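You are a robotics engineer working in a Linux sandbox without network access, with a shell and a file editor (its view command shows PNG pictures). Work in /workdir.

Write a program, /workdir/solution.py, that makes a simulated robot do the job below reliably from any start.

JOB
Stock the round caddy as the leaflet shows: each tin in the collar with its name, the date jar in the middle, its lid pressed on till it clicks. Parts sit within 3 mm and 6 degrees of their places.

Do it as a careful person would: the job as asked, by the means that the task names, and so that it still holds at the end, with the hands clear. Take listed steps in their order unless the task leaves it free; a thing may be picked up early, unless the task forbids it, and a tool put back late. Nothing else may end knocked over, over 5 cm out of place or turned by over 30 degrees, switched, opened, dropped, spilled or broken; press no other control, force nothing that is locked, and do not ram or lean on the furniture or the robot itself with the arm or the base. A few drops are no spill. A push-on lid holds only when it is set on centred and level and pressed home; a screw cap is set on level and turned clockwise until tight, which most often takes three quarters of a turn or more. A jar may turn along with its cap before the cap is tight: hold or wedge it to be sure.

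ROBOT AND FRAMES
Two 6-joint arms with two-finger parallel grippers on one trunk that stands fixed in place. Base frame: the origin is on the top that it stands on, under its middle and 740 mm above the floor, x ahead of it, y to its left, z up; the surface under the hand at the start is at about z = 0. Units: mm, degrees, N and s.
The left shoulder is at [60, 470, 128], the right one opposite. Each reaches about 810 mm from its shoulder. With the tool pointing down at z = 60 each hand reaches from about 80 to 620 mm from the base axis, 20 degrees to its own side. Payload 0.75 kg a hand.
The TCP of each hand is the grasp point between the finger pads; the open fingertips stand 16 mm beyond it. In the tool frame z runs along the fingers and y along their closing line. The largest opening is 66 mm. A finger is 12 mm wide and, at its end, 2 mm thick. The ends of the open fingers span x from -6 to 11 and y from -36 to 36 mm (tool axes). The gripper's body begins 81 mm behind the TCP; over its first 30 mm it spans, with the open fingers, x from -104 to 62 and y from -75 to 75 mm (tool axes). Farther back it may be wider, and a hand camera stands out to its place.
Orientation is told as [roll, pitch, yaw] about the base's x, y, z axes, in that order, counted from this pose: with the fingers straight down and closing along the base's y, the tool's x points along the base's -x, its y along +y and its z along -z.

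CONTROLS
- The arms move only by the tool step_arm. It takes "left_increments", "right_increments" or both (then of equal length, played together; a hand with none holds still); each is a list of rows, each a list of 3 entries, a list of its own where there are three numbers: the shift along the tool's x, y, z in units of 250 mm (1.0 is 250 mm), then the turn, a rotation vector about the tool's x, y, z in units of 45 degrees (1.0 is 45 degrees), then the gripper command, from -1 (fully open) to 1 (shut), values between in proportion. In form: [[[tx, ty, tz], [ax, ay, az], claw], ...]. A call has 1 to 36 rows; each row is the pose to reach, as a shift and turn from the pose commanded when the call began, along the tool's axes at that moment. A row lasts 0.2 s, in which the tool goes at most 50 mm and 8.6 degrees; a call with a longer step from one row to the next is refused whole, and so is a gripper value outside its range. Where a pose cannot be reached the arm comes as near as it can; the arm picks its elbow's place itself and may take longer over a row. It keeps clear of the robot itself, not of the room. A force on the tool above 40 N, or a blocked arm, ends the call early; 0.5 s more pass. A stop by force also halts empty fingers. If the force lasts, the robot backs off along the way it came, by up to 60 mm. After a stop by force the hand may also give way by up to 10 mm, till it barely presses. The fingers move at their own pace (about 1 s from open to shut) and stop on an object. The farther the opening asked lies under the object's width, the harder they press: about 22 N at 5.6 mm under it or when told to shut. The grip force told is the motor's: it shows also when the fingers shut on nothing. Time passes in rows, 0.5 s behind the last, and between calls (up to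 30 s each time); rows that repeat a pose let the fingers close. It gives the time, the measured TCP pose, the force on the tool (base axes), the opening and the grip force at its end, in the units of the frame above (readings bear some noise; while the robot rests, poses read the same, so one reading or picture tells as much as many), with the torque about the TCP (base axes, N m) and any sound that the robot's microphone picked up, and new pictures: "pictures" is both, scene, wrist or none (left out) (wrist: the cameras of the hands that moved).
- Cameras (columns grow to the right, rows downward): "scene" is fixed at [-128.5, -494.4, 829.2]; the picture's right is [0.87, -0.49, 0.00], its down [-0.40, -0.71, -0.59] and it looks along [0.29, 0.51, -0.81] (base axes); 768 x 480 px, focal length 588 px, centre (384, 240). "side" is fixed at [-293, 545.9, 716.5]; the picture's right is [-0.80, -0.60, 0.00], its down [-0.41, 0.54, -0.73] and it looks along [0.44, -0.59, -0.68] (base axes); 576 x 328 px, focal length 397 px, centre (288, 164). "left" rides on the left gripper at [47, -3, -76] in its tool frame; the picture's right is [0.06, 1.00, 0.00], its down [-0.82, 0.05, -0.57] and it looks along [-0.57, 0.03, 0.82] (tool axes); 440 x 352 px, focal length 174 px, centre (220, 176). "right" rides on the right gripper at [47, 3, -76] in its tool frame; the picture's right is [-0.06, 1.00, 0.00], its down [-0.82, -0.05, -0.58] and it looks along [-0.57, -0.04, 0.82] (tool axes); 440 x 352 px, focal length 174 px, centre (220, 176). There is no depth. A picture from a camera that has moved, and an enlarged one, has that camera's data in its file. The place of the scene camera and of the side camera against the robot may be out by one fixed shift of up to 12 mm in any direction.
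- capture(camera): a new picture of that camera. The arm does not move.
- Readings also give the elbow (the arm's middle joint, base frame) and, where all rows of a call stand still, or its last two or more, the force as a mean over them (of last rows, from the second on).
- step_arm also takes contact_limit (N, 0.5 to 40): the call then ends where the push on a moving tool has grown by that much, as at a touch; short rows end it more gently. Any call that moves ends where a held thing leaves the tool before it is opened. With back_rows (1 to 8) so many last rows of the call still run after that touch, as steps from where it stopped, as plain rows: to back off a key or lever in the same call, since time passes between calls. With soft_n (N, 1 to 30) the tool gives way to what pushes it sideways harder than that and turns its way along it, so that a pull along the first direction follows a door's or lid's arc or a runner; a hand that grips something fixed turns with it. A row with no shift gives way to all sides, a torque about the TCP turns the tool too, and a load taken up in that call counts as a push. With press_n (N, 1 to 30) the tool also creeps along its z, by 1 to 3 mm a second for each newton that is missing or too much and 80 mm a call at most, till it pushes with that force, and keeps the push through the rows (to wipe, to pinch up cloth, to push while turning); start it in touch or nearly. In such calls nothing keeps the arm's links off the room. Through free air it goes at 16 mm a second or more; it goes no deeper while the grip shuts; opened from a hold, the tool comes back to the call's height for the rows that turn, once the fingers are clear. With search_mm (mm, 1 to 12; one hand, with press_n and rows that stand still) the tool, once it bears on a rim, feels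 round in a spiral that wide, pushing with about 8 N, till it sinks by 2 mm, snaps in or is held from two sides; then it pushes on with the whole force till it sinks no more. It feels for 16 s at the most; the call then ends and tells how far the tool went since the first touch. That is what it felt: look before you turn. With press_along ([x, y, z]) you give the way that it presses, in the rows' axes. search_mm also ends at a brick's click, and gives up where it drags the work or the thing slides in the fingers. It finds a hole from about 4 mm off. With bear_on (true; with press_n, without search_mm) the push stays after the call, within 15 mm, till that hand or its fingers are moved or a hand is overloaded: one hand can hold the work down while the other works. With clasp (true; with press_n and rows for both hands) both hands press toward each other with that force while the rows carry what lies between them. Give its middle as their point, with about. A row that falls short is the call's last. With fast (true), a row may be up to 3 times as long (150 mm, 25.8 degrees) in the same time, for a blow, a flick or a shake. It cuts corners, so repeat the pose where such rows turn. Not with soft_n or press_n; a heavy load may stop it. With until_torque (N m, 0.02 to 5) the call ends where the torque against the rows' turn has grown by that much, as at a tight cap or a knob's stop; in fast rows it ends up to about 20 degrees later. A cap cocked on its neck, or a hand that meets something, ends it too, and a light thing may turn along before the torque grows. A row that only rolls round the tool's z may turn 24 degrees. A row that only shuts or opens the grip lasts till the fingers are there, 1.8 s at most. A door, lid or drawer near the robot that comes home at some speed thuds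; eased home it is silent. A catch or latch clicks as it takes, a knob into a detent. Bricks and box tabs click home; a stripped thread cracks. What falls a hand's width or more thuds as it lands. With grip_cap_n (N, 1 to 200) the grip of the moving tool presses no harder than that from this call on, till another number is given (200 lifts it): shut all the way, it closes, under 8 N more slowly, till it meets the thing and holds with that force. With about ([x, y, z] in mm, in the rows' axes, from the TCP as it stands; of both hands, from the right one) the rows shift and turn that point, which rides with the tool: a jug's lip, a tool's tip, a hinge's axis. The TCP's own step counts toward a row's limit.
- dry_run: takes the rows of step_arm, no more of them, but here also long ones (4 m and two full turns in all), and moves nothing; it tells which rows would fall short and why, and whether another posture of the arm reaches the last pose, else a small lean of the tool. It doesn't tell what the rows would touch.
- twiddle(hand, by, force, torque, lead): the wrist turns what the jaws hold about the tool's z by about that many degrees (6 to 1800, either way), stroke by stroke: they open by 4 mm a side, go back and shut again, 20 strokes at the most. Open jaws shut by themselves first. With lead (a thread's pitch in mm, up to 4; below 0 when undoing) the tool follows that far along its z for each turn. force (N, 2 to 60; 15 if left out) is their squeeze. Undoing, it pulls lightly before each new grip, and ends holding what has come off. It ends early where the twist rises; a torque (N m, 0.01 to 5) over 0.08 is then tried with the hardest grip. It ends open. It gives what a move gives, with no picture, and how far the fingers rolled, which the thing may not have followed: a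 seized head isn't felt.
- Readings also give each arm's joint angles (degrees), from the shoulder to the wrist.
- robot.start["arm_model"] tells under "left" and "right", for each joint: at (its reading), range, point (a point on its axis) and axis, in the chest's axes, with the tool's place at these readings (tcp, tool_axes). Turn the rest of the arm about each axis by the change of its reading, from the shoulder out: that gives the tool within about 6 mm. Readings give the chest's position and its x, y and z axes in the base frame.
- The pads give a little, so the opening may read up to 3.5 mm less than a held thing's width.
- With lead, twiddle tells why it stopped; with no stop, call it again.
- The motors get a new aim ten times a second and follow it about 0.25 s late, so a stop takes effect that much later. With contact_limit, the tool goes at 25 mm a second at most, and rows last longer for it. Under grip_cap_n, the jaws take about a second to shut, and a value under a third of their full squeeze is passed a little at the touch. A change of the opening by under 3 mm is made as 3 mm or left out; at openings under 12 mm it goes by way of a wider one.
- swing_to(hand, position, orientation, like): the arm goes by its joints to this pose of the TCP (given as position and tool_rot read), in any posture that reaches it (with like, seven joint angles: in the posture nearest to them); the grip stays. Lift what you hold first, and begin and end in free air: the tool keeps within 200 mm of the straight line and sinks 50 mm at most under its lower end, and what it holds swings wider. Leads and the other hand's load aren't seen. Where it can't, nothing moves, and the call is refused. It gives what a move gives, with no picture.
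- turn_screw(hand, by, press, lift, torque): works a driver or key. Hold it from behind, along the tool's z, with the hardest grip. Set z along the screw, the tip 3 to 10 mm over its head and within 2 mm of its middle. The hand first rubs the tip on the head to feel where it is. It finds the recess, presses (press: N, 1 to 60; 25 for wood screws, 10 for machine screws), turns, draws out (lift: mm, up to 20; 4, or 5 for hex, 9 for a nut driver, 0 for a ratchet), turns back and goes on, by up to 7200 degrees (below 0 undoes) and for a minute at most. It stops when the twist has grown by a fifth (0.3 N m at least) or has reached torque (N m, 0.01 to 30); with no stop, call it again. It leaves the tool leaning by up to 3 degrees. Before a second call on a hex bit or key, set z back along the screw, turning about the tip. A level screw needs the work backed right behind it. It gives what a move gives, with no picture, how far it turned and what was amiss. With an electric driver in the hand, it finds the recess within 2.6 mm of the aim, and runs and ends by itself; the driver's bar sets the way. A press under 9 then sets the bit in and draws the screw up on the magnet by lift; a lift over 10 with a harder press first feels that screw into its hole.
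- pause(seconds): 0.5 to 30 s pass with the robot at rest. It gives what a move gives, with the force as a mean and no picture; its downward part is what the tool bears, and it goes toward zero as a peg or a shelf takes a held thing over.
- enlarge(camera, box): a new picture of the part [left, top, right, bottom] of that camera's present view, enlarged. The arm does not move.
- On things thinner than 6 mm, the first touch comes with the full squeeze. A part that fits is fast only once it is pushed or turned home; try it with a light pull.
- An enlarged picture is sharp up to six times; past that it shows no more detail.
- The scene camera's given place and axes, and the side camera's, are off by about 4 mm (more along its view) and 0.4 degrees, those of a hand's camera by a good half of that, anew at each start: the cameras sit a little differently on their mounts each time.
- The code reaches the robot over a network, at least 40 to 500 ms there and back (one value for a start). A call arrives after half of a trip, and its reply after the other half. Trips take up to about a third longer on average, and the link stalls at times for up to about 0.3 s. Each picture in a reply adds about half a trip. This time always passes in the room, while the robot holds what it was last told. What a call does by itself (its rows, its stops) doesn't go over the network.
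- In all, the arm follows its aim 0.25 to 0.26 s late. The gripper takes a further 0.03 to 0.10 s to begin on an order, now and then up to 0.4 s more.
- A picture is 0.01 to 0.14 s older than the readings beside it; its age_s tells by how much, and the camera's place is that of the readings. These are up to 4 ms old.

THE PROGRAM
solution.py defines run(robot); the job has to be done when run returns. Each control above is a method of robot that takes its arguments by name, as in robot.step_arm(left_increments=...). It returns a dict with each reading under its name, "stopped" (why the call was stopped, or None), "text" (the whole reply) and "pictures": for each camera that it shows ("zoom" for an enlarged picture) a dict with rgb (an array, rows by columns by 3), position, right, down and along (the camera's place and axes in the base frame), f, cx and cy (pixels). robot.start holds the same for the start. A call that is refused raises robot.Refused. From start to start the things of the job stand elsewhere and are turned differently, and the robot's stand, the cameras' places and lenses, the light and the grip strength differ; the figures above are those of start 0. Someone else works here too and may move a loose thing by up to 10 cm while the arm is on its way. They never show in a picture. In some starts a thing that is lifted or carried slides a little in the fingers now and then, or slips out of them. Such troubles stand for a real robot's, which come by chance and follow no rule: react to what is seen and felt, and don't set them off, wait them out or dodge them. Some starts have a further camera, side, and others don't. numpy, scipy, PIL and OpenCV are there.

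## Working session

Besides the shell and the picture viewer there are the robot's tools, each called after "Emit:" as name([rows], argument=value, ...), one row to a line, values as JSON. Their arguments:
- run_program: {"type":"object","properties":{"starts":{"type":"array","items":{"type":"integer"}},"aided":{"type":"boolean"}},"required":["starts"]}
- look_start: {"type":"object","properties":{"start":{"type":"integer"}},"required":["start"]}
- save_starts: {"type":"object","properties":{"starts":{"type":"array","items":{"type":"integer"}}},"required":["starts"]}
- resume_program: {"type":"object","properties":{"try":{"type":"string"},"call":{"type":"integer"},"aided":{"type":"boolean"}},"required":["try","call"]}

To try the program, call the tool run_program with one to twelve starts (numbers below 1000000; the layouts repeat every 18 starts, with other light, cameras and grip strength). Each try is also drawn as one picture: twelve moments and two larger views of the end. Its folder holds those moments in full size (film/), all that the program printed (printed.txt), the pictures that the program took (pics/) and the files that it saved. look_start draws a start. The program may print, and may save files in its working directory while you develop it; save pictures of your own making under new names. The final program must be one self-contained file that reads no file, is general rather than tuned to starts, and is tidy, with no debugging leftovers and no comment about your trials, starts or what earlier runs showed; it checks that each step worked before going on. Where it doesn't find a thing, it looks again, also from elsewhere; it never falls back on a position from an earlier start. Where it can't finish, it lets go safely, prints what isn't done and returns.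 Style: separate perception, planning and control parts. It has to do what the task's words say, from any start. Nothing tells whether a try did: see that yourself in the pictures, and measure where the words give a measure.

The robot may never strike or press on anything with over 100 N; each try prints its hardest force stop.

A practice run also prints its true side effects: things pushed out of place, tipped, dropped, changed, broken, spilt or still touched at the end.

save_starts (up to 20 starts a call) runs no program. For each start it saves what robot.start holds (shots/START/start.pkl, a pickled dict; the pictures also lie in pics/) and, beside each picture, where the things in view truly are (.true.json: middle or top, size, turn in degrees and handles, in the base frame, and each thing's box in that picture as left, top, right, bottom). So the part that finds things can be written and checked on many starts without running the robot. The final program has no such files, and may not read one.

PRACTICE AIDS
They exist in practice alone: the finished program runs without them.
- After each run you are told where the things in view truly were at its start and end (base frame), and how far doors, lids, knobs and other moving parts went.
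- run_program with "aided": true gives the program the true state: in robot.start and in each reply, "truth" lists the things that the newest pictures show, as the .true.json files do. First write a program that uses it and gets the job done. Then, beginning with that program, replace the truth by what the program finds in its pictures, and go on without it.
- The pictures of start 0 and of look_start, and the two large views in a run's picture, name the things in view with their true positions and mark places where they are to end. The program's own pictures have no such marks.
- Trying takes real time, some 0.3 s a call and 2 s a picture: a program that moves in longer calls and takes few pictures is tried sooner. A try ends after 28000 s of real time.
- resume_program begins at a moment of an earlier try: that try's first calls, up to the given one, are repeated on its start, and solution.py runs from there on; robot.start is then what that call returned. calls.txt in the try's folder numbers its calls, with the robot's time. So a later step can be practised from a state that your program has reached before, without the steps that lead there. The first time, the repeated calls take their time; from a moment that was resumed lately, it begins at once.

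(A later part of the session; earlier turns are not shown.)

```bash
cd /workdir; ls runs/032_start96; grep -nE "== call|MOVED|DROPPED|Looking again|  plan|lowered|confirmed|SEAT|in hand" runs/032_start96/log.txt | cut -c1-200 | head -150
```

```text
calls.txt
film
film.png
log.txt
pics
printed.txt
shots.pkl
snap123.pkl
snap148.pkl
snap172.pkl
snap203.pkl
snap216.pkl
snap219.pkl
snap280.pkl
snap300.pkl
snap312.pkl
snap369.pkl
snap394.pkl
snap452.pkl
snap522.pkl
snap63.pkl
snap66.pkl
snap97.pkl
solution.py
41:== call 63 date jar
42:  plan date jar right 0.1 tilt 0 final from [ 435.  -273.2    8.9] 19
44:Looking again: the date jar is not where it was.
45:== call 66 recover
52:   SEAT date jar False None
54:  plan date jar right 0.1 tilt 0 final from [ 467.6 -370.7    4.6] 0
56:        confirmed date jar [ 468.6 -371.1    2.3] 0 0.60 1.5
59:        confirmed date jar [ 468.6 -370.8    1.8] 0 0.64 1.3
63:        in hand 0.55 [ 0.2 -0.2 58.1] [-0.   0.1]
66:        in hand 0.60 [-0.1 -0.1 58.5] [0.2 0.1]
72:        in hand 0.59 [-0.1  0.  58.2] [ 0.3 -0. ]
75:   lowered [0.2 0.6 1.6]
79:   SEAT date jar True ('0.66 1.3 1.3', array([ 0.1, -0.8,  2.2]))
80:== call 97 date jar lid
81:  plan date jar lid right 0.4 tilt 10 final from [ 330.  -318.2    9.4] 0
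83:        confirmed date jar lid [ 329.6 -316.5   10.2] 0 0.55 1.3
87:        confirmed date jar lid [ 329.9 -316.4   10.4] 0 0.57 1.3
91:        in hand 0.45 [ 5.8 -0.1 31.8] [-10.3   0. ]
94:        in hand 0.48 [ 6.1 -0.2 31.4] [-10.3   0. ]
101:        in hand 0.47 [ 6.1 -0.3 31.3] [-10.4   0.1]
104:   lowered [0.  1.5 1.3]
110:   SEAT date jar lid True ('0.50 1.6 0.3', array([-0.9, -0.5,  1.8]))
111:== call 123 pistachio
112:  plan pistachio left 0.1 tilt 0 final from [303.4 225.8  10.6] 0
114:        confirmed pistachio [304.1 225.8   8.1] 0 0.75 0.7
117:        confirmed pistachio [304.4 225.8   8.7] 0 0.74 0.8
121:        in hand 0.66 [-0.3  0.5 35.5] [ 0.1 -0. ]
124:        in hand 0.63 [-0.   0.5 35.3] [-0.1  0. ]
131:        in hand 0.61 [ 0.2  0.4 35. ] [-0.1  0.1]
136:        in hand 0.62 [ 0.2  0.4 34.9] [-0.2  0. ]
139:   lowered [-0.1  0.4  0.9]
143:   SEAT pistachio True ('0.72 1.0 0.2', array([-0.3,  0.6, -0.1]))
144:== call 148 cashew
145:  plan cashew left 0.7 tilt 0 final from [414.2 338.3   9.7] 0
147:        confirmed cashew [414.3 338.5   9.4] 0 0.74 1.0
151:        confirmed cashew [414.4 338.6   9.7] 0 0.74 1.2
155:        in hand 0.67 [ 0.3  0.5 35.8] [-0.  0.]
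158:        in hand 0.64 [ 0.1  0.4 36.1] [0.  0.1]
165:        in hand 0.64 [ 0.4  0.4 35.8] [-0.1  0. ]
169:        in hand 0.65 [ 0.3  0.4 35.8] [0. 0.]
172:   lowered [0.5 0.3 0.6]
176:   SEAT cashew True ('0.72 1.5 0.3', array([-0.3,  0.7,  0.2]))
177:== call 172 pumpkin seed
178:  plan pumpkin seed right 4.0 tilt 20 final from [ 315.5 -182.6    8.6] 0
180:        confirmed pumpkin seed [ 317.3 -181.3    8.4] 0 0.72 1.0
183:        confirmed pumpkin seed [ 316.8 -181.2    9.2] 0 0.71 1.2
187:        in hand 0.67 [10.9 -0.  32.5] [-19.6  -0. ]
190:        in hand 0.65 [11.  -0.1 32.5] [-19.7   0.1]
197:        in hand 0.67 [11.  -0.2 32.5] [-19.8   0.1]
204:        in hand 0.65 [11.  -0.2 32.5] [-19.8   0.1]
210:        in hand 0.66 [11.  -0.2 32.5] [-19.7   0.2]
213:   lowered [0.4 1.  0.4]
217:   SEAT pumpkin seed True ('0.70 1.3 0.4', array([-0.2,  0.3, -0.1]))
218:== call 203 ghee
219:  plan ghee left 2.1 tilt 10 final from [219.8 225.3  11.1] 0
221:        confirmed ghee [221.4 225.1   8.9] 0 0.67 1.1
224:        confirmed ghee [221.8 224.7   8.7] 0 0.70 1.2
228:        in hand 0.63 [ 6.3  0.4 35.5] [-10.2   0.1]
230:      MOVED pumpkin seed tin [381.0, 31.0, 43.0] 77.0 0 -> [349.0, 29.0, 57.0] 112.0 90
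232:        in hand 0.18 [ 6.6  0.2 39.1] [-10.  -0.]
233:Looking again: the ghee does not sit between the fingers.
234:== call 216 recover
235:      MOVED pumpkin seed tin [349.0, 29.0, 57.0] 112.0 90 -> [347.0, 32.0, 64.0] 112.0 90
236:      MOVED cashew tin [335.0, 77.0, 44.0] -74.0 3 -> [335.0, 78.0, 46.0] -75.0 8
238:      MOVED pumpkin seed tin [347.0, 32.0, 64.0] 112.0 90 -> [348.0, 31.0, 58.0] 109.0 90
240:        in hand 0.21 [ 7.1  0.2 39.2] [-10.2   0. ]
241:Looking again: the ghee does not sit between the fingers.
242:== call 219 recover
243:      MOVED pumpkin seed tin [348.0, 31.0, 58.0] 108.0 90 -> [346.0, 35.0, 69.0] 112.0 90
244:      MOVED cashew tin [335.0, 78.0, 46.0] -75.0 8 -> [334.0, 79.0, 48.0] -75.0 13
246:      MOVED pumpkin seed tin [346.0, 35.0, 69.0] 112.0 90 -> [346.0, 34.0, 65.0] 109.0 90
248:      MOVED pumpkin seed tin [346.0, 34.0, 65.0] 109.0 90 -> [375.0, 25.0, 51.0] -46.0 68
249:      MOVED cashew tin [334.0, 80.0, 48.0] -75.0 15 -> [336.0, 76.0, 43.0] -78.0 0
256:   lowered [ 1.8 -9.3  1. ]
268:   SEAT date jar lid True ('0.59 1.4 1.0', array([-1.5,  0.2,  1.2]))
269:   SEAT date jar lid True ('0.59 1.4 1.0', array([-1.5,  0.2,  1.2]))
270:   SEAT pistachio True ('0.79 0.7 1.2', array([-0.6,  0.5,  0.8]))
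271:   SEAT pistachio True ('0.79 0.7 1.2', array([-0.6,  0.5,  0.8]))
272:   SEAT cashew True ('0.82 0.8 0.6', array([-0.2,  0.1,  0.2]))
273:   SEAT cashew True ('0.82 0.8 0.6', array([-0.2,  0.1,  0.2]))
274:   SEAT pumpkin seed False None
280:   SEAT pumpkin seed True ('0.34 3.5 1.7', array([-1.6,  1.4,  0.3]))
285:   SEAT ghee False None
287:  plan ghee left 2.1 tilt 10 final from [127.1 217.7  -0.3] 0
289:        confirmed ghee [127.7 217.2  -0.8] 0 0.71 0.9
293:        confirmed ghee [127.9 216.7  -1.5] 0 0.70 1.1
297:        in hand 0.65 [ 6.3  0.5 35.4] [-10.2  -0.1]
300:        in hand 0.60 [ 6.4  0.3 35.2] [-10.2   0. ]
307:        in hand 0.57 [ 6.3  0.3 35.3] [-10.1   0. ]
310:   lowered [ 0.4 -0.7 -0.1]
314:   SEAT ghee True ('0.65 1.8 0.2', array([-0.6,  0. ,  0. ]))
315:== call 280 cardamom
316:  plan cardamom right 0.1 tilt 0 final from [ 237.3 -320.2    9.5] 0
318:        confirmed cardamom [ 237.8 -319.7    7.4] 0 0.71 1.3
321:        confirmed cardamom [ 238.  -319.6    8.4] 0 0.70 1.3
325:        in hand 0.63 [-1.5 -0.1 34.3] [0.2 0. ]
328:        in hand 0.60 [-1.1 -0.1 34. ] [-0.1  0. ]
332:        in hand 0.59 [-1.1 -0.1 34. ] [-0.1  0.1]
335:   lowered [-0.2 -0.3  0.1]
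339:   SEAT cardamom True ('0.67 1.8 1.5', array([-0.7, -0.1, -1.6]))
340:== call 300 coconut
341:  plan coconut left 4.6 tilt -20 final from [126.3 337.5   1.3] 0
343:        confirmed coconut [126.2 337.4   0.8] 0 0.62 1.5
346:        confirmed coconut [126.1 337.4   0.3] 0 0.59 1.6
350:        in hand 0.55 [-12.5   0.3  33.5] [20. -0.]
354:Looking again: the left arm did not finish its move (stopped in row 8 (left hand): the held thing left the tool; the commanded pose is now the measured one).
355:== call 312 recover
364:   SEAT date jar lid True ('0.59 1.4 1.0', array([-0.8, -0.3,  0. ]))
365:   SEAT date jar lid True ('0.59 1.4 1.0', array([-0.8, -0.3,  0. ]))
366:   SEAT pistachio True ('0.82 0.5 0.8', array([ 0.2,  0.5, -0.3]))
367:   SEAT pistachio True ('0.82 0.5 0.8', array([ 0.2,  0.5, -0.3]))
368:   SEAT cashew True ('0.83 0.8 0.3', array([0.1, 0. , 0.4]))
369:   SEAT cashew True ('0.83 0.8 0.3', array([0.1, 0. , 0.4]))
370:   SEAT pumpkin seed False None
375:   SEAT pumpkin seed True ('0.41 2.8 2.0', array([-3.8,  3.6,  2.7]))
376:   SEAT ghee True ('0.66 1.4 0.9', array([-1. , -0.1,  0.9]))
377:   SEAT ghee True ('0.66 1.4 0.9', array([-1. , -0.1,  0.9]))
378:   SEAT cardamom True ('0.68 1.3 1.0', array([-0.5, -0.7, -0.9]))
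379:   SEAT cardamom True ('0.68 1.3 1.0', array([-0.5, -0.7, -0.9]))
384:   SEAT coconut False None
386:  plan coconut left 4.6 tilt -20 final from [126.4 337.5   1.8] 0
388:        confirmed coconut [126.4 337.4   1.2] 0 0.63 1.5
391:        confirmed coconut [126.6 337.6   0.5] 0 0.60 1.7
395:        in hand 0.57 [-11.9   0.3  34.1] [20.1  0. ]
398:        in hand 0.55 [-11.7   0.1  34. ] [20.1  0. ]
405:        in hand 0.60 [-11.9   0.1  33.9] [20.1  0. ]
412:        in hand 0.60 [-11.8   0.1  33.8] [20.1  0. ]
415:   lowered [ 0.1 -0.3  1.1]
419:   SEAT coconut True ('0.67 1.0 0.3', array([-0.6,  0.7,  0.9]))
420:== call 369 sesame
421:  plan sesame left 1.0 tilt 0 final from [431.1 209.8   9.7] 24
423:        confirmed sesame [430.1 210.7   8.1] 23 0.75 0.8
429:        confirmed sesame [430.6 211.1   7.9] 23 0.74 1.0
433:        in hand 0.68 [ 1.2  0.4 33.7] [-0.6  0.2]
436:        in hand 0.66 [ 1.8  0.5 34.4] [-1.2  0.2]
442:        in hand 0.64 [ 1.9  0.4 34.2] [-1.3  0.3]
445:   lowered [ 0.8 -0.2  0.4]
449:   SEAT sesame True ('0.74 1.1 1.7', array([ 0.8,  0.6, -1.2]))
450:== call 394 walnut
451:  plan walnut right 1.4 tilt 0 final from [ 167.  -206.9    6.1] 16
453:        confirmed walnut [ 168.6 -204.6    4. ] 17 0.65 2.3
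456:        confirmed walnut [ 168.2 -204.7    4.4] 16 0.62 2.3
460:        in hand 0.58 [ 1.7 -0.1 34.7] [-1.6 -0.2]
463:        in hand 0.58 [ 1.9 -0.1 34.6] [-1.7 -0.3]
470:        in hand 0.58 [ 2.  -0.1 34.4] [-1.7 -0.4]
476:        in hand 0.59 [ 2.1  0.1 34.5] [-1.8 -0.5]
479:   lowered [0.2 1.4 0.6]
483:   SEAT walnut True ('0.60 2.3 0.5', array([-0.1,  0.2,  0.7]))
491:   SEAT date jar lid True ('0.57 1.5 0.9', array([-1.8, -1.6,  1.7]))
492:   SEAT date jar lid True ('0.57 1.5 0.9', array([-1.8, -1.6,  1.7]))
```

```bash
cd /workdir; grep -nE "== call|MOVED|DROPPED|Looking again|  plan|lowered|SEAT" runs/032_start104/log.txt | cut -c1-160 | head -150
```

```text
44:== call 62 date jar
45:  plan date jar left 4.9 tilt 30 final from [452.2 -66.7   9.4] 0
109:   lowered [ 1.6 -1.4  9.6]
161:   lowered [ 2.2 -2.1  9.2]
181:   lowered [ 4.2 -1.8 11. ]
187:   lowered [ 3.2 -2.7 12.2]
198:   lowered [ 2.7 -4.1  4.4]
202:   SEAT date jar True ('0.59 1.9 0.2', array([-1.2,  0.3,  1.3]))
203:== call 177 date jar lid
204:  plan date jar lid right 5.0 tilt 0 (array([160.,   0.,   0.]), array([0., 0., 1.])) from [ 370.7 -170.7    8.8] 0
218:   lowered [0.7 1.1 1.6]
220:  plan date jar lid left 0.0 tilt 0 final from [160.   0.   0.] 0
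281:   lowered [0.9 0.1 1.4]
287:   SEAT date jar lid True ('0.61 2.0 1.0', array([ 0.6, -0.7, -0.5]))
288:== call 250 pistachio
289:  plan pistachio left 0.1 tilt 0 final from [391.8 377.5  10. ] 0
308:   lowered [0.1 0.1 0.6]
312:   SEAT pistachio True ('0.71 1.2 0.1', array([-0.6, -0. ,  0.3]))
313:== call 268 cashew
314:  plan cashew left 0.5 tilt 0 final from [343.2 473.6  10.1] 0
333:   lowered [-0.2 -0.6  0.3]
337:   SEAT cashew True ('0.72 1.4 1.7', array([-1.4, -0.4,  1.1]))
338:== call 286 pumpkin seed
339:  plan pumpkin seed right 5.2 tilt 0 (array([160.,   0.,   0.]), array([0., 0., 1.])) from [ 480.4 -172.6    9.4] 0
352:   lowered [0.8 0.8 0.6]
354:  plan pumpkin seed left 0.2 tilt 0 final from [160.   0.   0.] 0
373:   lowered [ 0.2 -0.9  0.4]
377:   SEAT pumpkin seed True ('0.74 1.1 0.5', array([-0.5, -0.2,  0.5]))
378:== call 324 ghee
379:  plan ghee left 0.1 tilt 0 final from [461.6 455.   10.3] 0
399:   lowered [ 0.5 -1.3  0.3]
403:   SEAT ghee True ('0.69 1.2 0.3', array([-0.3, -0.7,  0.9]))
404:== call 343 cardamom
405:  plan cardamom right 5.2 tilt 30 final from [ 266.6 -253.7   -1.5] 0
430:   lowered [1.  0.6 2.7]
434:   SEAT cardamom True ('0.63 1.4 0.4', array([ 0.9, -0.1,  0. ]))
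435:== call 366 coconut
436:  plan coconut left 3.2 tilt -20 final from [214.4 407.8   6.7] 15
463:   lowered [ 0.7 -0.5  1.3]
467:   SEAT coconut True ('0.65 1.9 0.2', array([ 0.2, -0.9,  0.7]))
468:== call 392 sesame
469:  plan sesame left 0.3 tilt 0 final from [465.3 373.9   9.2] 0
489:   lowered [0.4 0.  0.6]
493:   SEAT sesame True ('0.75 1.1 0.5', array([-0.2,  0.7,  1. ]))
494:== call 411 walnut
495:  plan walnut left 2.0 tilt 10 final from [285.9 -61.4  10.2] 0
515:   lowered [ 1.  -0.4  0.5]
519:   SEAT walnut True ('0.64 1.6 1.0', array([0.4, 0.2, 0.6]))
526:   SEAT date jar lid True ('0.67 1.6 0.6', array([-0.5, -1.7,  0.7]))
527:   SEAT date jar lid True ('0.67 1.6 0.6', array([-0.5, -1.7,  0.7]))
528:   SEAT pistachio True ('0.82 0.6 0.4', array([-1.2, -1.4,  0.1]))
529:   SEAT pistachio True ('0.82 0.6 0.4', array([-1.2, -1.4,  0.1]))
530:   SEAT cashew True ('0.81 0.9 0.5', array([-1.3, -1.6, -0.2]))
531:   SEAT cashew True ('0.81 0.9 0.5', array([-1.3, -1.6, -0.2]))
532:   SEAT pumpkin seed True ('0.76 1.2 0.3', array([-0.7, -1.6,  0.3]))
533:   SEAT pumpkin seed True ('0.76 1.2 0.3', array([-0.7, -1.6,  0.3]))
534:   SEAT ghee True ('0.68 2.0 1.0', array([-0.4, -2.6,  0. ]))
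535:   SEAT ghee True ('0.68 2.0 1.0', array([-0.4, -2.6,  0. ]))
536:   SEAT cardamom True ('0.69 1.1 1.2', array([ 0. , -1.8, -0.6]))
537:   SEAT cardamom True ('0.69 1.1 1.2', array([ 0. , -1.8, -0.6]))
538:   SEAT coconut True ('0.57 2.5 0.7', array([-0.5, -1.5,  1.1]))
539:   SEAT coconut True ('0.57 2.5 0.7', array([-0.5, -1.5,  1.1]))
540:   SEAT sesame True ('0.80 1.1 0.9', array([-0.5,  0.2,  0.6]))
541:   SEAT sesame True ('0.80 1.1 0.9', array([-0.5,  0.2,  0.6]))
542:   SEAT walnut True ('0.71 1.5 0.6', array([-0.4, -1.3, -0.6]))
543:   SEAT walnut True ('0.71 1.5 0.6', array([-0.4, -1.3, -0.6]))
545:== call 443 end
```

```bash
cd /workdir; sed -n 205,286p runs/032_start96/log.txt | cut -c1-260; sed -n 196,232p runs/032_start96/calls.txt | cut -c1-200; ls runs/032_start96/pics | wc -l
```

```text
        caddy 0.67 n=96 [ 0.   0.1 -0.2] [ 0.1 -0.   0. ] at [305.9   3. ] 0.3
          straight [381.1  33.6  72.3] err [ 1.3  0.5 -0.3] [ 0.1 -0.2 -0.1] F [2.8, 4.1, 0.6]
          straight [381.1  33.6  72.3] err [ 0.2 -0.6 -0.3] [-0.2  0.  -0. ] F [-2.2, -4.4, -1.3]
          straight [381.1  33.6  72.3] err [ 0.6 -0.2 -0. ] [-0.  -0.1 -0.1] F [-3.0, -4.7, -1.8]
      shot 66 right t=479 [381.6  33.4  72.3] open 48.6 true ([381.0, 31.0, 61.0], 78.0, 0)
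        in hand 0.66 [11.  -0.2 32.5] [-19.7   0.2]
        caddy 0.72 n=96 [ 0.  0. -0.] [ 0.  -0.1 -0. ] at [305.9   3. ] 0.3
          straight [381.1  33.4  52.4] err [0.4 0.8 2.4] [ 0.3 -0.  -0.4] F [-5.1, -5.0, -1.6]
   lowered [0.4 1.  0.4]
          straight [382.1  34.8  96.7] err [ 0.4  0.5 -4.8] [-0.3  0.2 -0.1] F [17.9, 24.1, 4.0]
      shot 67 right t=488 [382.4  35.2  91.9] open 55.9 true ([381.0, 31.0, 43.0], 77.0, 0)
        caddy 0.82 n=101 [-0.   0.1 -0.4] [0.1 0.1 0. ] at [305.9   3. ] 0.3
   SEAT pumpkin seed True ('0.70 1.3 0.4', array([-0.2,  0.3, -0.1]))
== call 203 ghee
  plan ghee left 2.1 tilt 10 final from [219.8 225.3  11.1] 0
      shot 68 left t=507 [213.4 236.4 121. ] open 65.7 true ([222.0, 223.0, 33.0], -90.0, 0)
        confirmed ghee [221.4 225.1   8.9] 0 0.67 1.1
          straight [218.4 230.2  78.4] err [ 0.1 -0.6 -0. ] [-0.1 -0.  -0. ] F [1.9, -2.4, -1.1]
      shot 69 left t=511 [218.  229.3  78.5] open 65.7 true ([222.0, 223.0, 33.0], -90.0, 0)
        confirmed ghee [221.8 224.7   8.7] 0 0.70 1.2
          straight [221.8 224.7  44.7] err [-1.3 -0.1  0.7] [-0.2  0.  -0.4] F [-1.9, 0.5, -1.3]
          straight [220.8 224.6  63.4] err [-1.   0.7 -0.7] [ 0.   0.2 -0.1] F [2.3, -2.1, -2.2]
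      shot 70 left t=519 [220.  224.8  62.9] open 48.6 true ([221.0, 223.0, 51.0], -90.0, 0)
        in hand 0.63 [ 6.3  0.4 35.5] [-10.2   0.1]
      route 25 220,224,66 281,196,67 347,184,71 403,144,74 439,103,92 422,52,122 391,-8,122 381,-28,96 381,-28,84
      MOVED pumpkin seed tin [381.0, 31.0, 43.0] 77.0 0 -> [349.0, 29.0, 57.0] 112.0 90
      shot 71 left t=527 [383.7 -31.1  88.8] open 48.3 true ([371.0, -20.0, 56.0], -79.0, 26)
        in hand 0.18 [ 6.6  0.2 39.1] [-10.  -0.]
Looking again: the ghee does not sit between the fingers.
== call 216 recover
      MOVED pumpkin seed tin [349.0, 29.0, 57.0] 112.0 90 -> [347.0, 32.0, 64.0] 112.0 90
      MOVED cashew tin [335.0, 77.0, 44.0] -74.0 3 -> [335.0, 78.0, 46.0] -75.0 8
          straight [383.7 -31.1 108.8] err [-1.   0.5 -7.2] [0.7 0.6 0. ] F [4.5, -6.2, -0.6]
      MOVED pumpkin seed tin [347.0, 32.0, 64.0] 112.0 90 -> [348.0, 31.0, 58.0] 109.0 90
      shot 72 left t=531 [381.4 -29.5  91.9] open 48.3 true ([370.0, -19.0, 59.0], -79.0, 25)
        in hand 0.21 [ 7.1  0.2 39.2] [-10.2   0. ]
Looking again: the ghee does not sit between the fingers.
== call 219 recover
      MOVED pumpkin seed tin [348.0, 31.0, 58.0] 108.0 90 -> [346.0, 35.0, 69.0] 112.0 90
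      MOVED cashew tin [335.0, 78.0, 46.0] -75.0 8 -> [334.0, 79.0, 48.0] -75.0 13
          straight [381.4 -29.5 111.9] err [-1.6  1.3 -2.3] [0.4 0.5 0.1] F [3.4, -6.1, 0.5]
      MOVED pumpkin seed tin [346.0, 35.0, 69.0] 112.0 90 -> [346.0, 34.0, 65.0] 109.0 90
      route 27 379,-27,110 402,13,122 435,75,120 432,118,85 377,163,79 316,199,72 246,203,67 175,203,66 129,209,57
      MOVED pumpkin seed tin [346.0, 34.0, 65.0] 109.0 90 -> [375.0, 25.0, 51.0] -46.0 68
      MOVED cashew tin [334.0, 80.0, 48.0] -75.0 15 -> [336.0, 76.0, 43.0] -78.0 0
      MISS [-0.8  2.9 -7.1]
          straight [129.5 210.   44.1] err [ 0.8 -2.9  7.1] [-1.4 -0.5  0.1] F [-2.0, 11.8, 25.6]
          straight [129.5 210.   44.1] err [ 0.7 -3.5  5.7] [-1.5 -0.3  0.1] F [-0.8, 9.4, 25.8]
          straight [129.5 210.   44.1] err [ 0.6 -3.6  5.6] [-1.4 -0.2  0.1] F [-1.1, 6.8, 29.4]
          straight [129.5 210.   44.1] err [ 0.7 -3.7  4.4] [-1.2 -0.2  0.1] F [-2.8, 13.8, 25.7]
          straight [129.5 210.   34.1] err [ 1.6 -8.3  3. ] [-1.6 -0.4  0. ] F [0.3, -4.0, 17.2]
   lowered [ 1.8 -9.3  1. ]
      MISS [ 1.1 -3.1 11.8]
          straight [131.3 201.3  78.8] err [ -1.1   3.1 -11.8] [ 1.9  0.5 -0. ] F [-0.9, 1.0, -1.6]
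      MISS [ 0.9  2.  15.5]
      shot 73 left t=565 [272.5  63.  174.6] open 56.2 true ([128.0, 216.0, 23.0], -100.0, 0)
      MISS [-1.   0.5  8.1]
      shot 74 left t=569 [274.3  64.5 181.9] open 56.2 true ([128.0, 216.0, 23.0], -100.0, 0)
      shot 75 left t=574 [244.1   8.  169.4] open 56.2 true ([128.0, 216.0, 23.0], -100.0, 0)
      shot 76 left t=581 [336.1  55.6 172. ] open 56.2 true ([128.0, 216.0, 23.0], -100.0, 0)
      MISS [-1.4  0.1  9.7]
      shot 77 left t=586 [265.4  82.4 155.6] open 56.2 true ([128.0, 216.0, 23.0], -100.0, 0)
      shot 78 left t=591 [277.7  55.1 184.1] open 56.2 true ([128.0, 216.0, 23.0], -100.0, 0)
   SEAT date jar lid True ('0.59 1.4 1.0', array([-1.5,  0.2,  1.2]))
   SEAT date jar lid True ('0.59 1.4 1.0', array([-1.5,  0.2,  1.2]))
   SEAT pistachio True ('0.79 0.7 1.2', array([-0.6,  0.5,  0.8]))
   SEAT pistachio True ('0.79 0.7 1.2', array([-0.6,  0.5,  0.8]))
   SEAT cashew True ('0.82 0.8 0.6', array([-0.2,  0.1,  0.2]))
   SEAT cashew True ('0.82 0.8 0.6', array([-0.2,  0.1,  0.2]))
   SEAT pumpkin seed False None
      shot 79 left t=596 [357.8  66.7 207.9] open 56.2 true ([128.0, 216.0, 23.0], -100.0, 0)
      shot 80 left t=600 [409.5 127.1 204.7] open 56.2 true ([128.0, 216.0, 23.0], -100.0, 0)
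      shot 81 left t=604 [303.2 139.8 206.5] open 56.2 true ([128.0, 216.0, 23.0], -100.0, 0)
      MISS [ 0.5 -2.1 -9.9]
      shot 82 left t=608 [286.   36.1 214.7] open 56.2 true ([128.0, 216.0, 23.0], -100.0, 0)
   SEAT pumpkin seed True ('0.34 3.5 1.7', array([-1.6,  1.4,  0.3]))
      shot 83 left t=614 [135.  188.6 198.2] open 56.2 true ([128.0, 216.0, 23.0], -100.0, 0)
      shot 84 left t=618 [179.3 287.8 206.4] open 56.2 true ([128.0, 216.0, 23.0], -100.0, 0)
      shot 85 left t=622 [106.4 300.1 204.7] open 56.2 true ([128.0, 216.0, 23.0], -100.0, 0)
      shot 86 left t=627 [ 49.  252.1 205.7] open 56.2 true ([128.0, 216.0, 23.0], -100.0, 0)
   SEAT ghee False None
        parts coconut [127.1 337.8   1.3] 1 (0.77 0.2) ghee [127.2 217.1  -0.3] 1 (0.78 1.5)
196 476.3 s step_arm
197 478.1 s step_arm
198 478.9 s step_arm
199 482.2 s step_arm
200 483.2 s step_arm
201 484.6 s step_arm
202 487.6 s step_arm
203 488.4 s step_arm
204 496.7 s step_arm
205 499.3 s step_arm
206 500.7 s step_arm
207 506.5 s step_arm
208 507.3 s step_arm
209 510.2 s step_arm
210 511.1 s step_arm
211 514.2 s step_arm
212 515.8 s step_arm
213 518.2 s step_arm
214 519.1 s step_arm
215 526.4 s step_arm
216 527.2 s step_arm
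217 529.7 s step_arm
218 530.6 s swing_to
219 531.4 s step_arm
220 533.8 s step_arm
221 534.7 s swing_to
222 542.2 s step_arm
223 544.7 s step_arm
224 546.7 s step_arm
225 548.7 s step_arm
226 550.7 s step_arm
227 553.4 s step_arm
228 554.4 s step_arm
229 556.2 s step_arm
230 559.3 s step_arm
231 564.0 s step_arm
232 564.8 s step_arm
344
```

View /workdir/runs/032_start96/film.png

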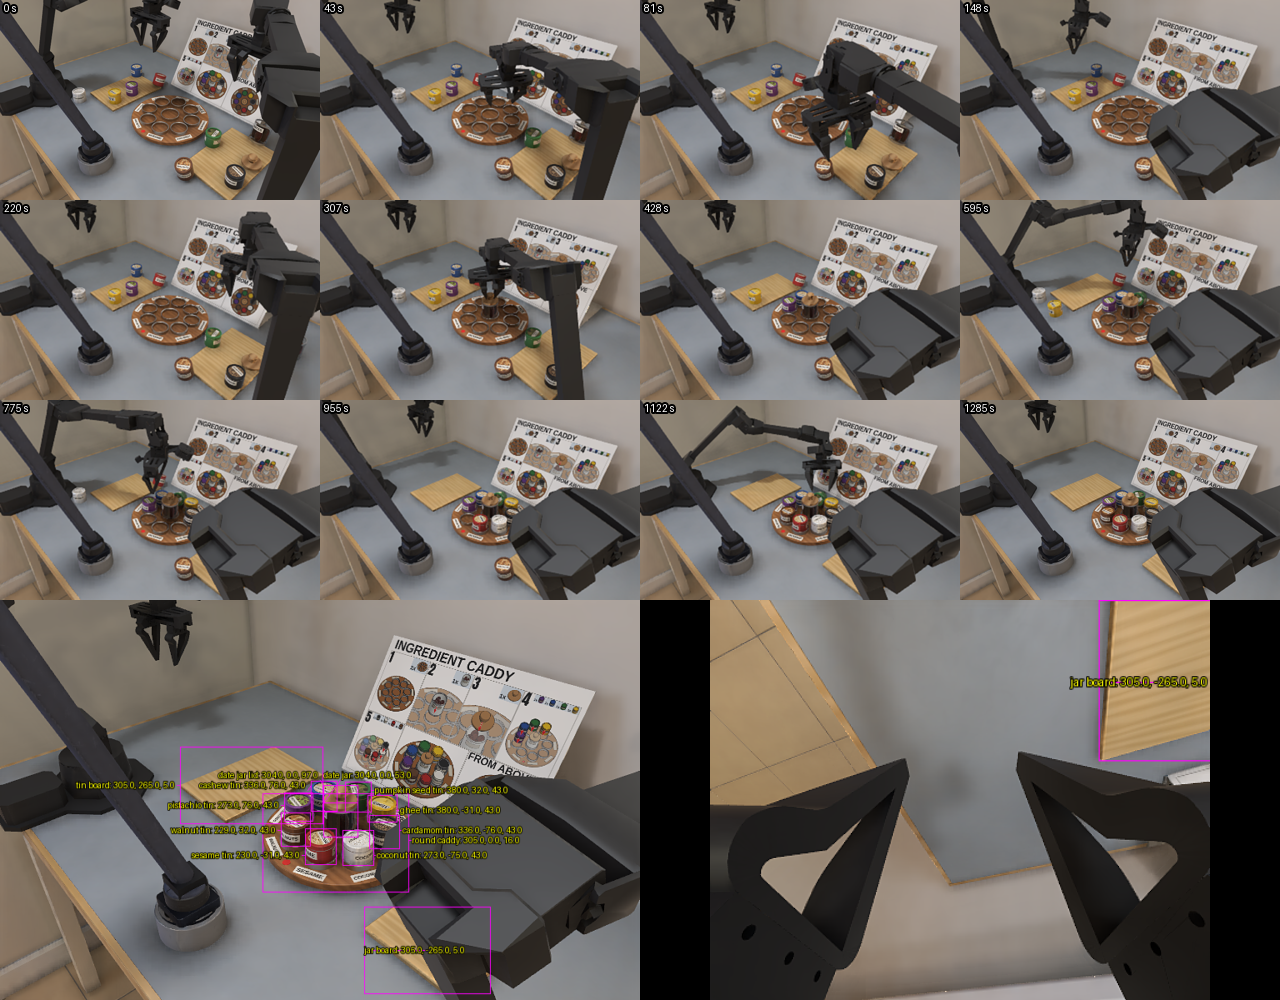

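```bash
cd /workdir; cat src/00_head.py src/10_things.py
```

```text
"""Stock the round caddy in the leaflet's order: date jar, its lid, then the eight tins.

Perception fits edge models of the caddy and the parts to the pictures, planning picks
arm, grasp and route against a clearance model, and control drives the soft joints with
their friction made up for. Lengths are in mm, angles in radians unless a name says deg.
"""
import itertools
from collections import Counter
from dataclasses import dataclass, replace
from functools import lru_cache

import cv2
import numpy as np
from scipy import ndimage, sparse
from scipy.optimize import linear_sum_assignment
from scipy.sparse.csgraph import dijkstra
from scipy.spatial.transform import Rotation

# ======================================================================================
# Geometry
# ======================================================================================

DEG = np.pi / 180
UP = np.array([0.0, 0.0, 1.0])
TOOL_DOWN = np.diag([-1.0, 1.0, -1.0])


class Trouble(Exception):
    """A step did not work out; the caller may look again and retry."""


def unit(v):
    v = np.asarray(v, float)
    return v / np.maximum(np.linalg.norm(v, axis=-1, keepdims=True), 1e-12)


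def norm(v):
    return float(np.linalg.norm(v))


def wrap(angle):
    return (angle + np.pi) % (2 * np.pi) - np.pi


def angle_between(a, b):
    return float(np.arccos(np.clip(unit(a) @ unit(b), -1, 1)))


def rot_z(a):
    c, s = np.cos(a), np.sin(a)
    return np.array([[c, -s, 0], [s, c, 0], [0, 0, 1.0]])


def rot_y(a):
    c, s = np.cos(a), np.sin(a)
    return np.array([[c, 0, s], [0, 1.0, 0], [-s, 0, c]])


def rot_vec(v):
    return cv2.Rodrigues(np.asarray(v, float))[0]


def vec_of(rotation):
    return Rotation.from_matrix(rotation).as_rotvec()


def swing(a, b):
    """The shortest rotation that takes direction a to direction b."""
    axis = np.cross(a, b)
    if norm(axis) < 1e-9:
        axis = np.cross(a, [1.0, 0.1, 0.0])
    return rot_vec(unit(axis) * angle_between(a, b))


def heading(a):
    """Level unit vectors at the angles a."""
    a = np.asarray(a, float)
    return np.stack([np.cos(a), np.sin(a), np.zeros_like(a)], -1)


def around(count, phase=0.0):
    return heading(phase + np.arange(count) * 2 * np.pi / count)


def level_grid(reach, step, heights=(0.0,)):
    """Shifts on a level grid within a circle."""
    ticks = np.arange(-int(reach / step), int(reach / step) + 1) * step
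    grid = np.array(list(itertools.product(ticks, ticks, heights)), float)
    return grid[np.hypot(grid[:, 0], grid[:, 1]) <= reach + 0.3 * step]


class Pose:
    """A rigid frame: its axes as the columns of R, its origin p."""

    def __init__(self, R=None, p=(0, 0, 0)):
        self.R = np.eye(3) if R is None else np.asarray(R, float)
        self.p = np.asarray(p, float)

    def __matmul__(self, other):
        return Pose(self.R @ other.R, self.R @ other.p + self.p)

    @property
    def axis(self):
        return self.R[:, 2]

    @property
    def lean(self):
        return angle_between(self.axis, UP)

    @property
    def yaw(self):
        return float(np.arctan2(self.R[1, 0], self.R[0, 0]))

    def inverse(self):
        return Pose(self.R.T, -self.R.T @ self.p)

    def to_world(self, points):
        return np.asarray(points, float) @ self.R.T + self.p

    def to_local(self, points):
        return (np.asarray(points, float) - self.p) @ self.R

    def shifted(self, shift):
        return Pose(self.R, self.p + shift)

    def turned(self, rotation, about=None):
        about = self.p if about is None else about
        return Pose(rotation @ self.R, about + rotation @ (self.p - about))

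    def minus(self, other):
        """Turn (as a rotation vector) and shift that take the other pose to this one."""
        return np.r_[vec_of(self.R @ other.R.T), self.p - other.p]


@dataclass
class Cylinder:
    """A solid cylinder along the z axis of its pose."""
    pose: Pose
    radius: float
    low: float
    high: float

    def distance(self, points):
        local = self.pose.to_local(points)
        out = np.hypot(local[..., 0], local[..., 1]) - self.radius
        over = np.maximum(self.low - local[..., 2], local[..., 2] - self.high)
        return np.hypot(np.maximum(out, 0), np.maximum(over, 0)) + np.minimum(np.maximum(out, over), 0)

    def hides(self, points, eye, grow=0.0):
        """Which of the points lie behind this cylinder as seen from the eye."""
        start = self.pose.to_local(points)
        ray = self.pose.to_local(eye) - start
        a = ray[:, 0] ** 2 + ray[:, 1] ** 2 + 1e-9
        b = start[:, 0] * ray[:, 0] + start[:, 1] * ray[:, 1]
        root = b * b - a * (start[:, 0] ** 2 + start[:, 1] ** 2 - (self.radius + grow) ** 2)
        half = np.sqrt(np.maximum(root, 0))
        rise = np.where(np.abs(ray[:, 2]) < 1e-6, 1e-6, ray[:, 2])
        ends = (np.array([[self.low - grow], [self.high + grow]]) - start[:, 2]) / rise
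        enter = np.maximum(np.maximum((-b - half) / a, ends.min(0)), 0)
        leave = np.minimum(np.minimum((-b + half) / a, ends.max(0)), 1)
        return (root > 0) & (enter < leave)


def hidden(cylinders, points, eye, grow=0.0):
    behind = np.zeros(len(points), bool)
    for cylinder in cylinders:
        behind |= cylinder.hides(points, eye, grow)
    return behind


def nearest(solids, points):
    """How far each point is from the nearest of the solids."""
    return np.min([solid.distance(points) for solid in solids], 0)


# ======================================================================================
# What the things and the hand look like
# ======================================================================================

PLATE_RADIUS, PLATE_TOP, COLLAR_TOP, COLLAR_RING = 138.0, 20.0, 32.0, 82.0
COLLAR_DEPTH = COLLAR_TOP - PLATE_TOP
RED_DOT = np.array([-125.0, 0.0, PLATE_TOP])
BOARD_TOP = 10.0
LID_PLUG = 6.0
FALLEN = 40 * DEG  # a part that leans farther has fallen over
JAR, LID = "date jar", "date jar lid"
# The collars' names anticlockwise from the red dot, as the leaflet shows them from above.
COLLAR_NAMES = ["sesame", "coconut", "cardamom", "ghee", "pumpkin seed", "cashew", "pistachio", "walnut"]
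LEAFLET_ORDER = [JAR, LID, "pistachio", "cashew", "pumpkin seed", "ghee",
                 "cardamom", "coconut", "sesame", "walnut"]
COLLARS = {**dict(zip(COLLAR_NAMES, COLLAR_RING * around(8, 202.5 * DEG))), JAR: np.zeros(3)}


def circle_edges(centre, radius, outward, count):
    """Points of a level circle, with tangents that have the side 'outward' (+1, -1) on their right."""
    spokes = around(count, 0.5 * np.pi / count)
    return np.asarray(centre) + radius * spokes, outward * np.cross(UP, spokes)


class TurnedShape:
    """A solid of revolution over its frame's origin, made of drums (radius, low, high).

    Rings (radius, height) are the edges that show on its top, on its side and inside its mouth.
    Bands (radius, height, whether on its side) are where its colour shows.
    """
    signed = False

    def __init__(self, drums, top_rings, side_rings, inner_rings, bands, grip_height, most_tilt=np.pi):
        self.drums = [Cylinder(Pose(), *drum) for drum in drums]
        self.grip_height, self.grip_width = grip_height, 2 * self.drums[-1].radius
        self.skin = np.vstack([d.radius * around(16) + z * UP for d in self.drums for z in (d.low, d.high)])
        self.radius, self.height = max(d.radius for d in self.drums), self.drums[-1].high
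        self.top_rings, self.most_tilt = top_rings, most_tilt
        rings = [(circle_edges(z * UP, r, 1, int(1.5 * r)), wall)
                 for wall, group in ((0, top_rings), (1, side_rings), (-1, inner_rings)) for r, z in group]
        self.points, self.tangents = (np.vstack([ring[k] for ring, _ in rings]) for k in (0, 1))
        self.walls = np.concatenate([np.full(len(ring[0]), wall) for ring, wall in rings])
        self.band_points = np.vstack([radius * around(24) + height * UP for radius, height, _ in bands])
        self.band_normals = np.vstack([around(24) if side else np.tile(UP, (24, 1)) for _, _, side in bands])

    def solids(self, pose):
        return [Cylinder(pose, d.radius, d.low, d.high) for d in self.drums]

    def edges(self, eye):
        """The rings' points and the drums' outlines, except where they are hidden or run together."""
        sight = unit(eye - self.points)
        facing = self.walls * (sight * unit(self.points * [1, 1, 0])).sum(1)
        apart = (self.walls == 0) | (facing * np.minimum(self.height - self.points[:, 2], 15) > 0.9) | (sight[:, 2] < 0)
        points, tangents, inner = [self.points[apart]], [self.tangents[apart]], self.walls[apart] < 0
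        bearing, away = np.arctan2(eye[1], eye[0]), np.hypot(eye[0], eye[1])
        for drum in self.drums:
            if away > 1.3 * drum.radius:
                heights = np.arange(drum.low + 2, drum.high - 1, 4.5)
                for side in (-1, 1):
                    rim = drum.radius * heading(bearing + side * np.arccos(drum.radius / away))
                    points.append(rim + np.outer(heights, UP))
                    tangents.append(np.tile(UP, (len(heights), 1)))
        points, tangents = np.vstack(points), np.vstack(tangents)
        seen = ~hidden(self.drums, points, eye, -0.8)
        seen[np.nonzero(inner)[0]] = sight[apart][inner, 2] > 0.25
        return points[seen], tangents[seen]

    def resting(self, axis, place, floor):
        """Its pose with this axis, its middle over the place, and its lowest point on the floor."""
        across = np.hypot(axis[0], axis[1])
        lowest = min(z * axis[2] - d.radius * across for d in self.drums for z in (d.low, d.high))
        return Pose(swing(UP, axis), np.r_[(place - 0.5 * self.height * axis)[:2], floor - lowest])

    def middle(self, pose):
        return pose.to_world(0.5 * self.height * UP)

    def top(self, pose):
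        return pose.to_world(self.height * UP)


TIN_SHAPE = TurnedShape([(25, 0, 46)], [(24.9, 45.2), (20, 46)], [(24.9, 37.6), (25, 0.8)], [(20, 44.2)],
                        [(22.6, 46, False), (25, 42, True), (25, 11, True), (25, 6, True)], 36.0)
JAR_SHAPE = TurnedShape([(29, 0, 66)], [(29, 65.7), (26.3, 65.8)], [(28.9, 60.7), (28.8, 0.8)], [(26.3, 61)],
                        [(8, 30, False), (16, 30, False), (20, 15, True)], 56.0)
LID_SHAPE = TurnedShape([(25, 0, LID_PLUG), (29, LID_PLUG, 12.5), (8.2, 12.5, 23), (12.9, 23, 33)],
                        [(28.9, 12.1), (12.7, 32.8)], [(28.9, 6.7), (13, 23.6)], [],
                        [(24, 12.5, False), (17, 12.5, False), (7, 34, False)], 31.5, 50 * DEG)
SHAPES = {name: {JAR: JAR_SHAPE, LID: LID_SHAPE}.get(name, TIN_SHAPE) for name in LEAFLET_ORDER}
# Where each part belongs, in the caddy's frame.
SEATS = {name: Pose(p=centre + PLATE_TOP * UP) for name, centre in COLLARS.items()}
SEATS[LID] = SEATS[JAR].shifted((JAR_SHAPE.height - LID_PLUG) * UP)
# Each part's colour (logarithms of red to green, of green to blue and of its brightness), and its scatter.
PAINTS = {JAR: ((0.32, 0.18, 3.55), (0.12, 0.13, 0.65)),
          LID: ((0.28, 0.35, 4.7), (0.035, 0.055, 0.26)),
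          "pistachio": ((0.47, -0.48, 4.45), (0.09, 0.12, 0.4)),
          "cashew": ((-0.27, -0.41, 4.55), (0.11, 0.1, 0.4)),
          "pumpkin seed": ((-0.43, 0.47, 4.4), (0.12, 0.1, 0.4)),
          "ghee": ((0.22, 1.0, 4.65), (0.09, 0.18, 0.5)),
          "cardamom": ((0.06, 0.03, 4.0), (0.07, 0.09, 0.3)),
          "coconut": ((0.04, 0.04, 5.1), (0.06, 0.07, 0.28)),
          "sesame": ((0.93, 0.11, 4.28), (0.13, 0.1, 0.4)),
          "walnut": ((0.4, 0.34, 4.28), (0.08, 0.1, 0.3))}


class CaddyShape:
    """The caddy's edges between wood and not wood; the latter lies right of each tangent."""
    signed = True

    def __init__(self, seated=()):
        rims, labels = [], []
        for name, centre in COLLARS.items():
            bore = SHAPES[name].radius + 1
            rims.append(circle_edges(centre + COLLAR_TOP * UP, bore + 3, -1, 32))
            rims.append(circle_edges(centre + (COLLAR_TOP - 1.4) * UP, bore, 1, 32))
        for out in around(8, 22.5 * DEG):
            centre, side = 122.6 * out + (PLATE_TOP + 0.6) * UP, np.cross(UP, out)
            for sign in (-1, 1):
                for across, along, count in ((8.6 * out, 25 * side, 9), (27.2 * side, 6 * out, 4)):
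                    points = centre + sign * across + np.outer(np.linspace(-1, 1, count), along)
                    labels.append((points, np.tile(-sign * np.cross(UP, unit(across)), (count, 1))))
        self.rims, self.labels = ([np.vstack(part) for part in zip(*edges)] for edges in (rims, labels))
        self.plate = circle_edges((PLATE_TOP - 0.7) * UP, PLATE_RADIUS, 1, 96)
        self.collars = [Cylinder(SEATS[name], SHAPES[name].radius + 5, 0, COLLAR_DEPTH + 1) for name in COLLARS]
        self.contents = [solid for name in seated for solid in SHAPES[name].solids(SEATS[name])]

    def edges(self, eye):
        far = ((eye - self.plate[0])[:, :2] * self.plate[0][:, :2]).sum(1) < 0
        low = [np.vstack([a, b[far]]) for a, b in zip(self.labels, self.plate)]
        seen = ~hidden(self.collars, low[0], eye)
        points, tangents = (np.vstack([a, b[seen]]) for a, b in zip(self.rims, low))
        seen = ~hidden(self.contents, points, eye, 1.5)
        return points[seen], tangents[seen]


class Leaflet:
    """The leaning sheet on its stand; the origin is the middle of its lower edge."""
    signed = False
    WIDTH, LENGTH, SLOPE = 420.0, 297.0, rot_y(28 * DEG)[:, 2]

    def __init__(self, pose=None):
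        self.pose = pose

    def edges(self, eye):
        side = np.array([0.0, 1.0, 0.0])
        across = np.outer(np.linspace(-0.5, 0.5, 40), self.WIDTH * side)
        up = np.outer(np.linspace(0, 1, 30), self.LENGTH * self.SLOPE)
        points = np.vstack([across, across + up[-1], up + across[0], up + across[-1]]) + 2 * UP
        return points, np.vstack([np.tile(side, (80, 1)), np.tile(self.SLOPE, (60, 1))])

    def distance(self, points):
        x, y, z = np.moveaxis(self.pose.to_local(points), -1, 0)
        face = np.maximum(z * self.SLOPE[0] - x * self.SLOPE[2], z - self.LENGTH * self.SLOPE[2])
        return np.maximum(face, np.abs(y) - self.WIDTH / 2)


FULL_OPENING = 66.0
# Cross-sections of a finger: tool z, x from, x to, and y from, y to beyond half the opening.
FINGER_SECTIONS = np.array([[16, -4, 7, 0, 2], [8, -6, 9, 0.3, 5], [0, -8, 11, 0.5, 8], [-8, -11, 13, 0.8, 11],
                            [-16, -13, 15, 1, 13.5], [-26, -17, 18, 1.5, 17], [-36, -20, 21, 2, 20],
                            [-46, -24, 27, 2.2, 22], [-56, -27, 31, 2.5, 23], [-72, -22, 23, 2.5, 23]])


def box_points(*sides):
    """A grid of points in a box; each side is given as (from, to, number of points)."""
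    return np.array(list(itertools.product(*(np.linspace(*side) for side in sides))))


# The hand behind the fingers: its camera, the fingers' rail, the bracket opposite the camera, the wrist.
HAND_BODY = np.vstack([box_points((33, 62, 3), (-17, 17, 3), (-92, -63, 2)),
                       box_points((-35, 30, 4), (-75, 75, 9), (-70, -70, 1)),
                       box_points((-110, -50, 4), (-28, 28, 4), (-140, -88, 2)),
                       box_points((-45, 45, 2), (-45, 45, 2), (-200, -110, 3))])


def finger_points(side, opening):
    """Points on one finger's outline in the tool frame."""
    return np.array([[x, side * (opening / 2 + y), z] for z, x0, x1, y0, y1 in FINGER_SECTIONS
                     for x in (x0, (x0 + x1) / 2, x1) for y in (y0, y1)])


def hand_points(opening):
    return np.vstack([finger_points(-1, opening), finger_points(1, opening), HAND_BODY])


class FingerGap:
    """The two fingers' inner edges as the hand's camera sees them, in the tool frame."""
    signed = False

    def __init__(self, opening):
        edge = np.linspace([-3.8, opening / 2, 10.0], [-11.0, opening / 2, -40.0], 30)
        self.points = np.vstack([edge, edge * [1, -1, 1]])
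        self.tangents = np.tile(unit(edge[-1] - edge[0]), (60, 1))

    def edges(self, eye):
        return self.points, self.tangents
```

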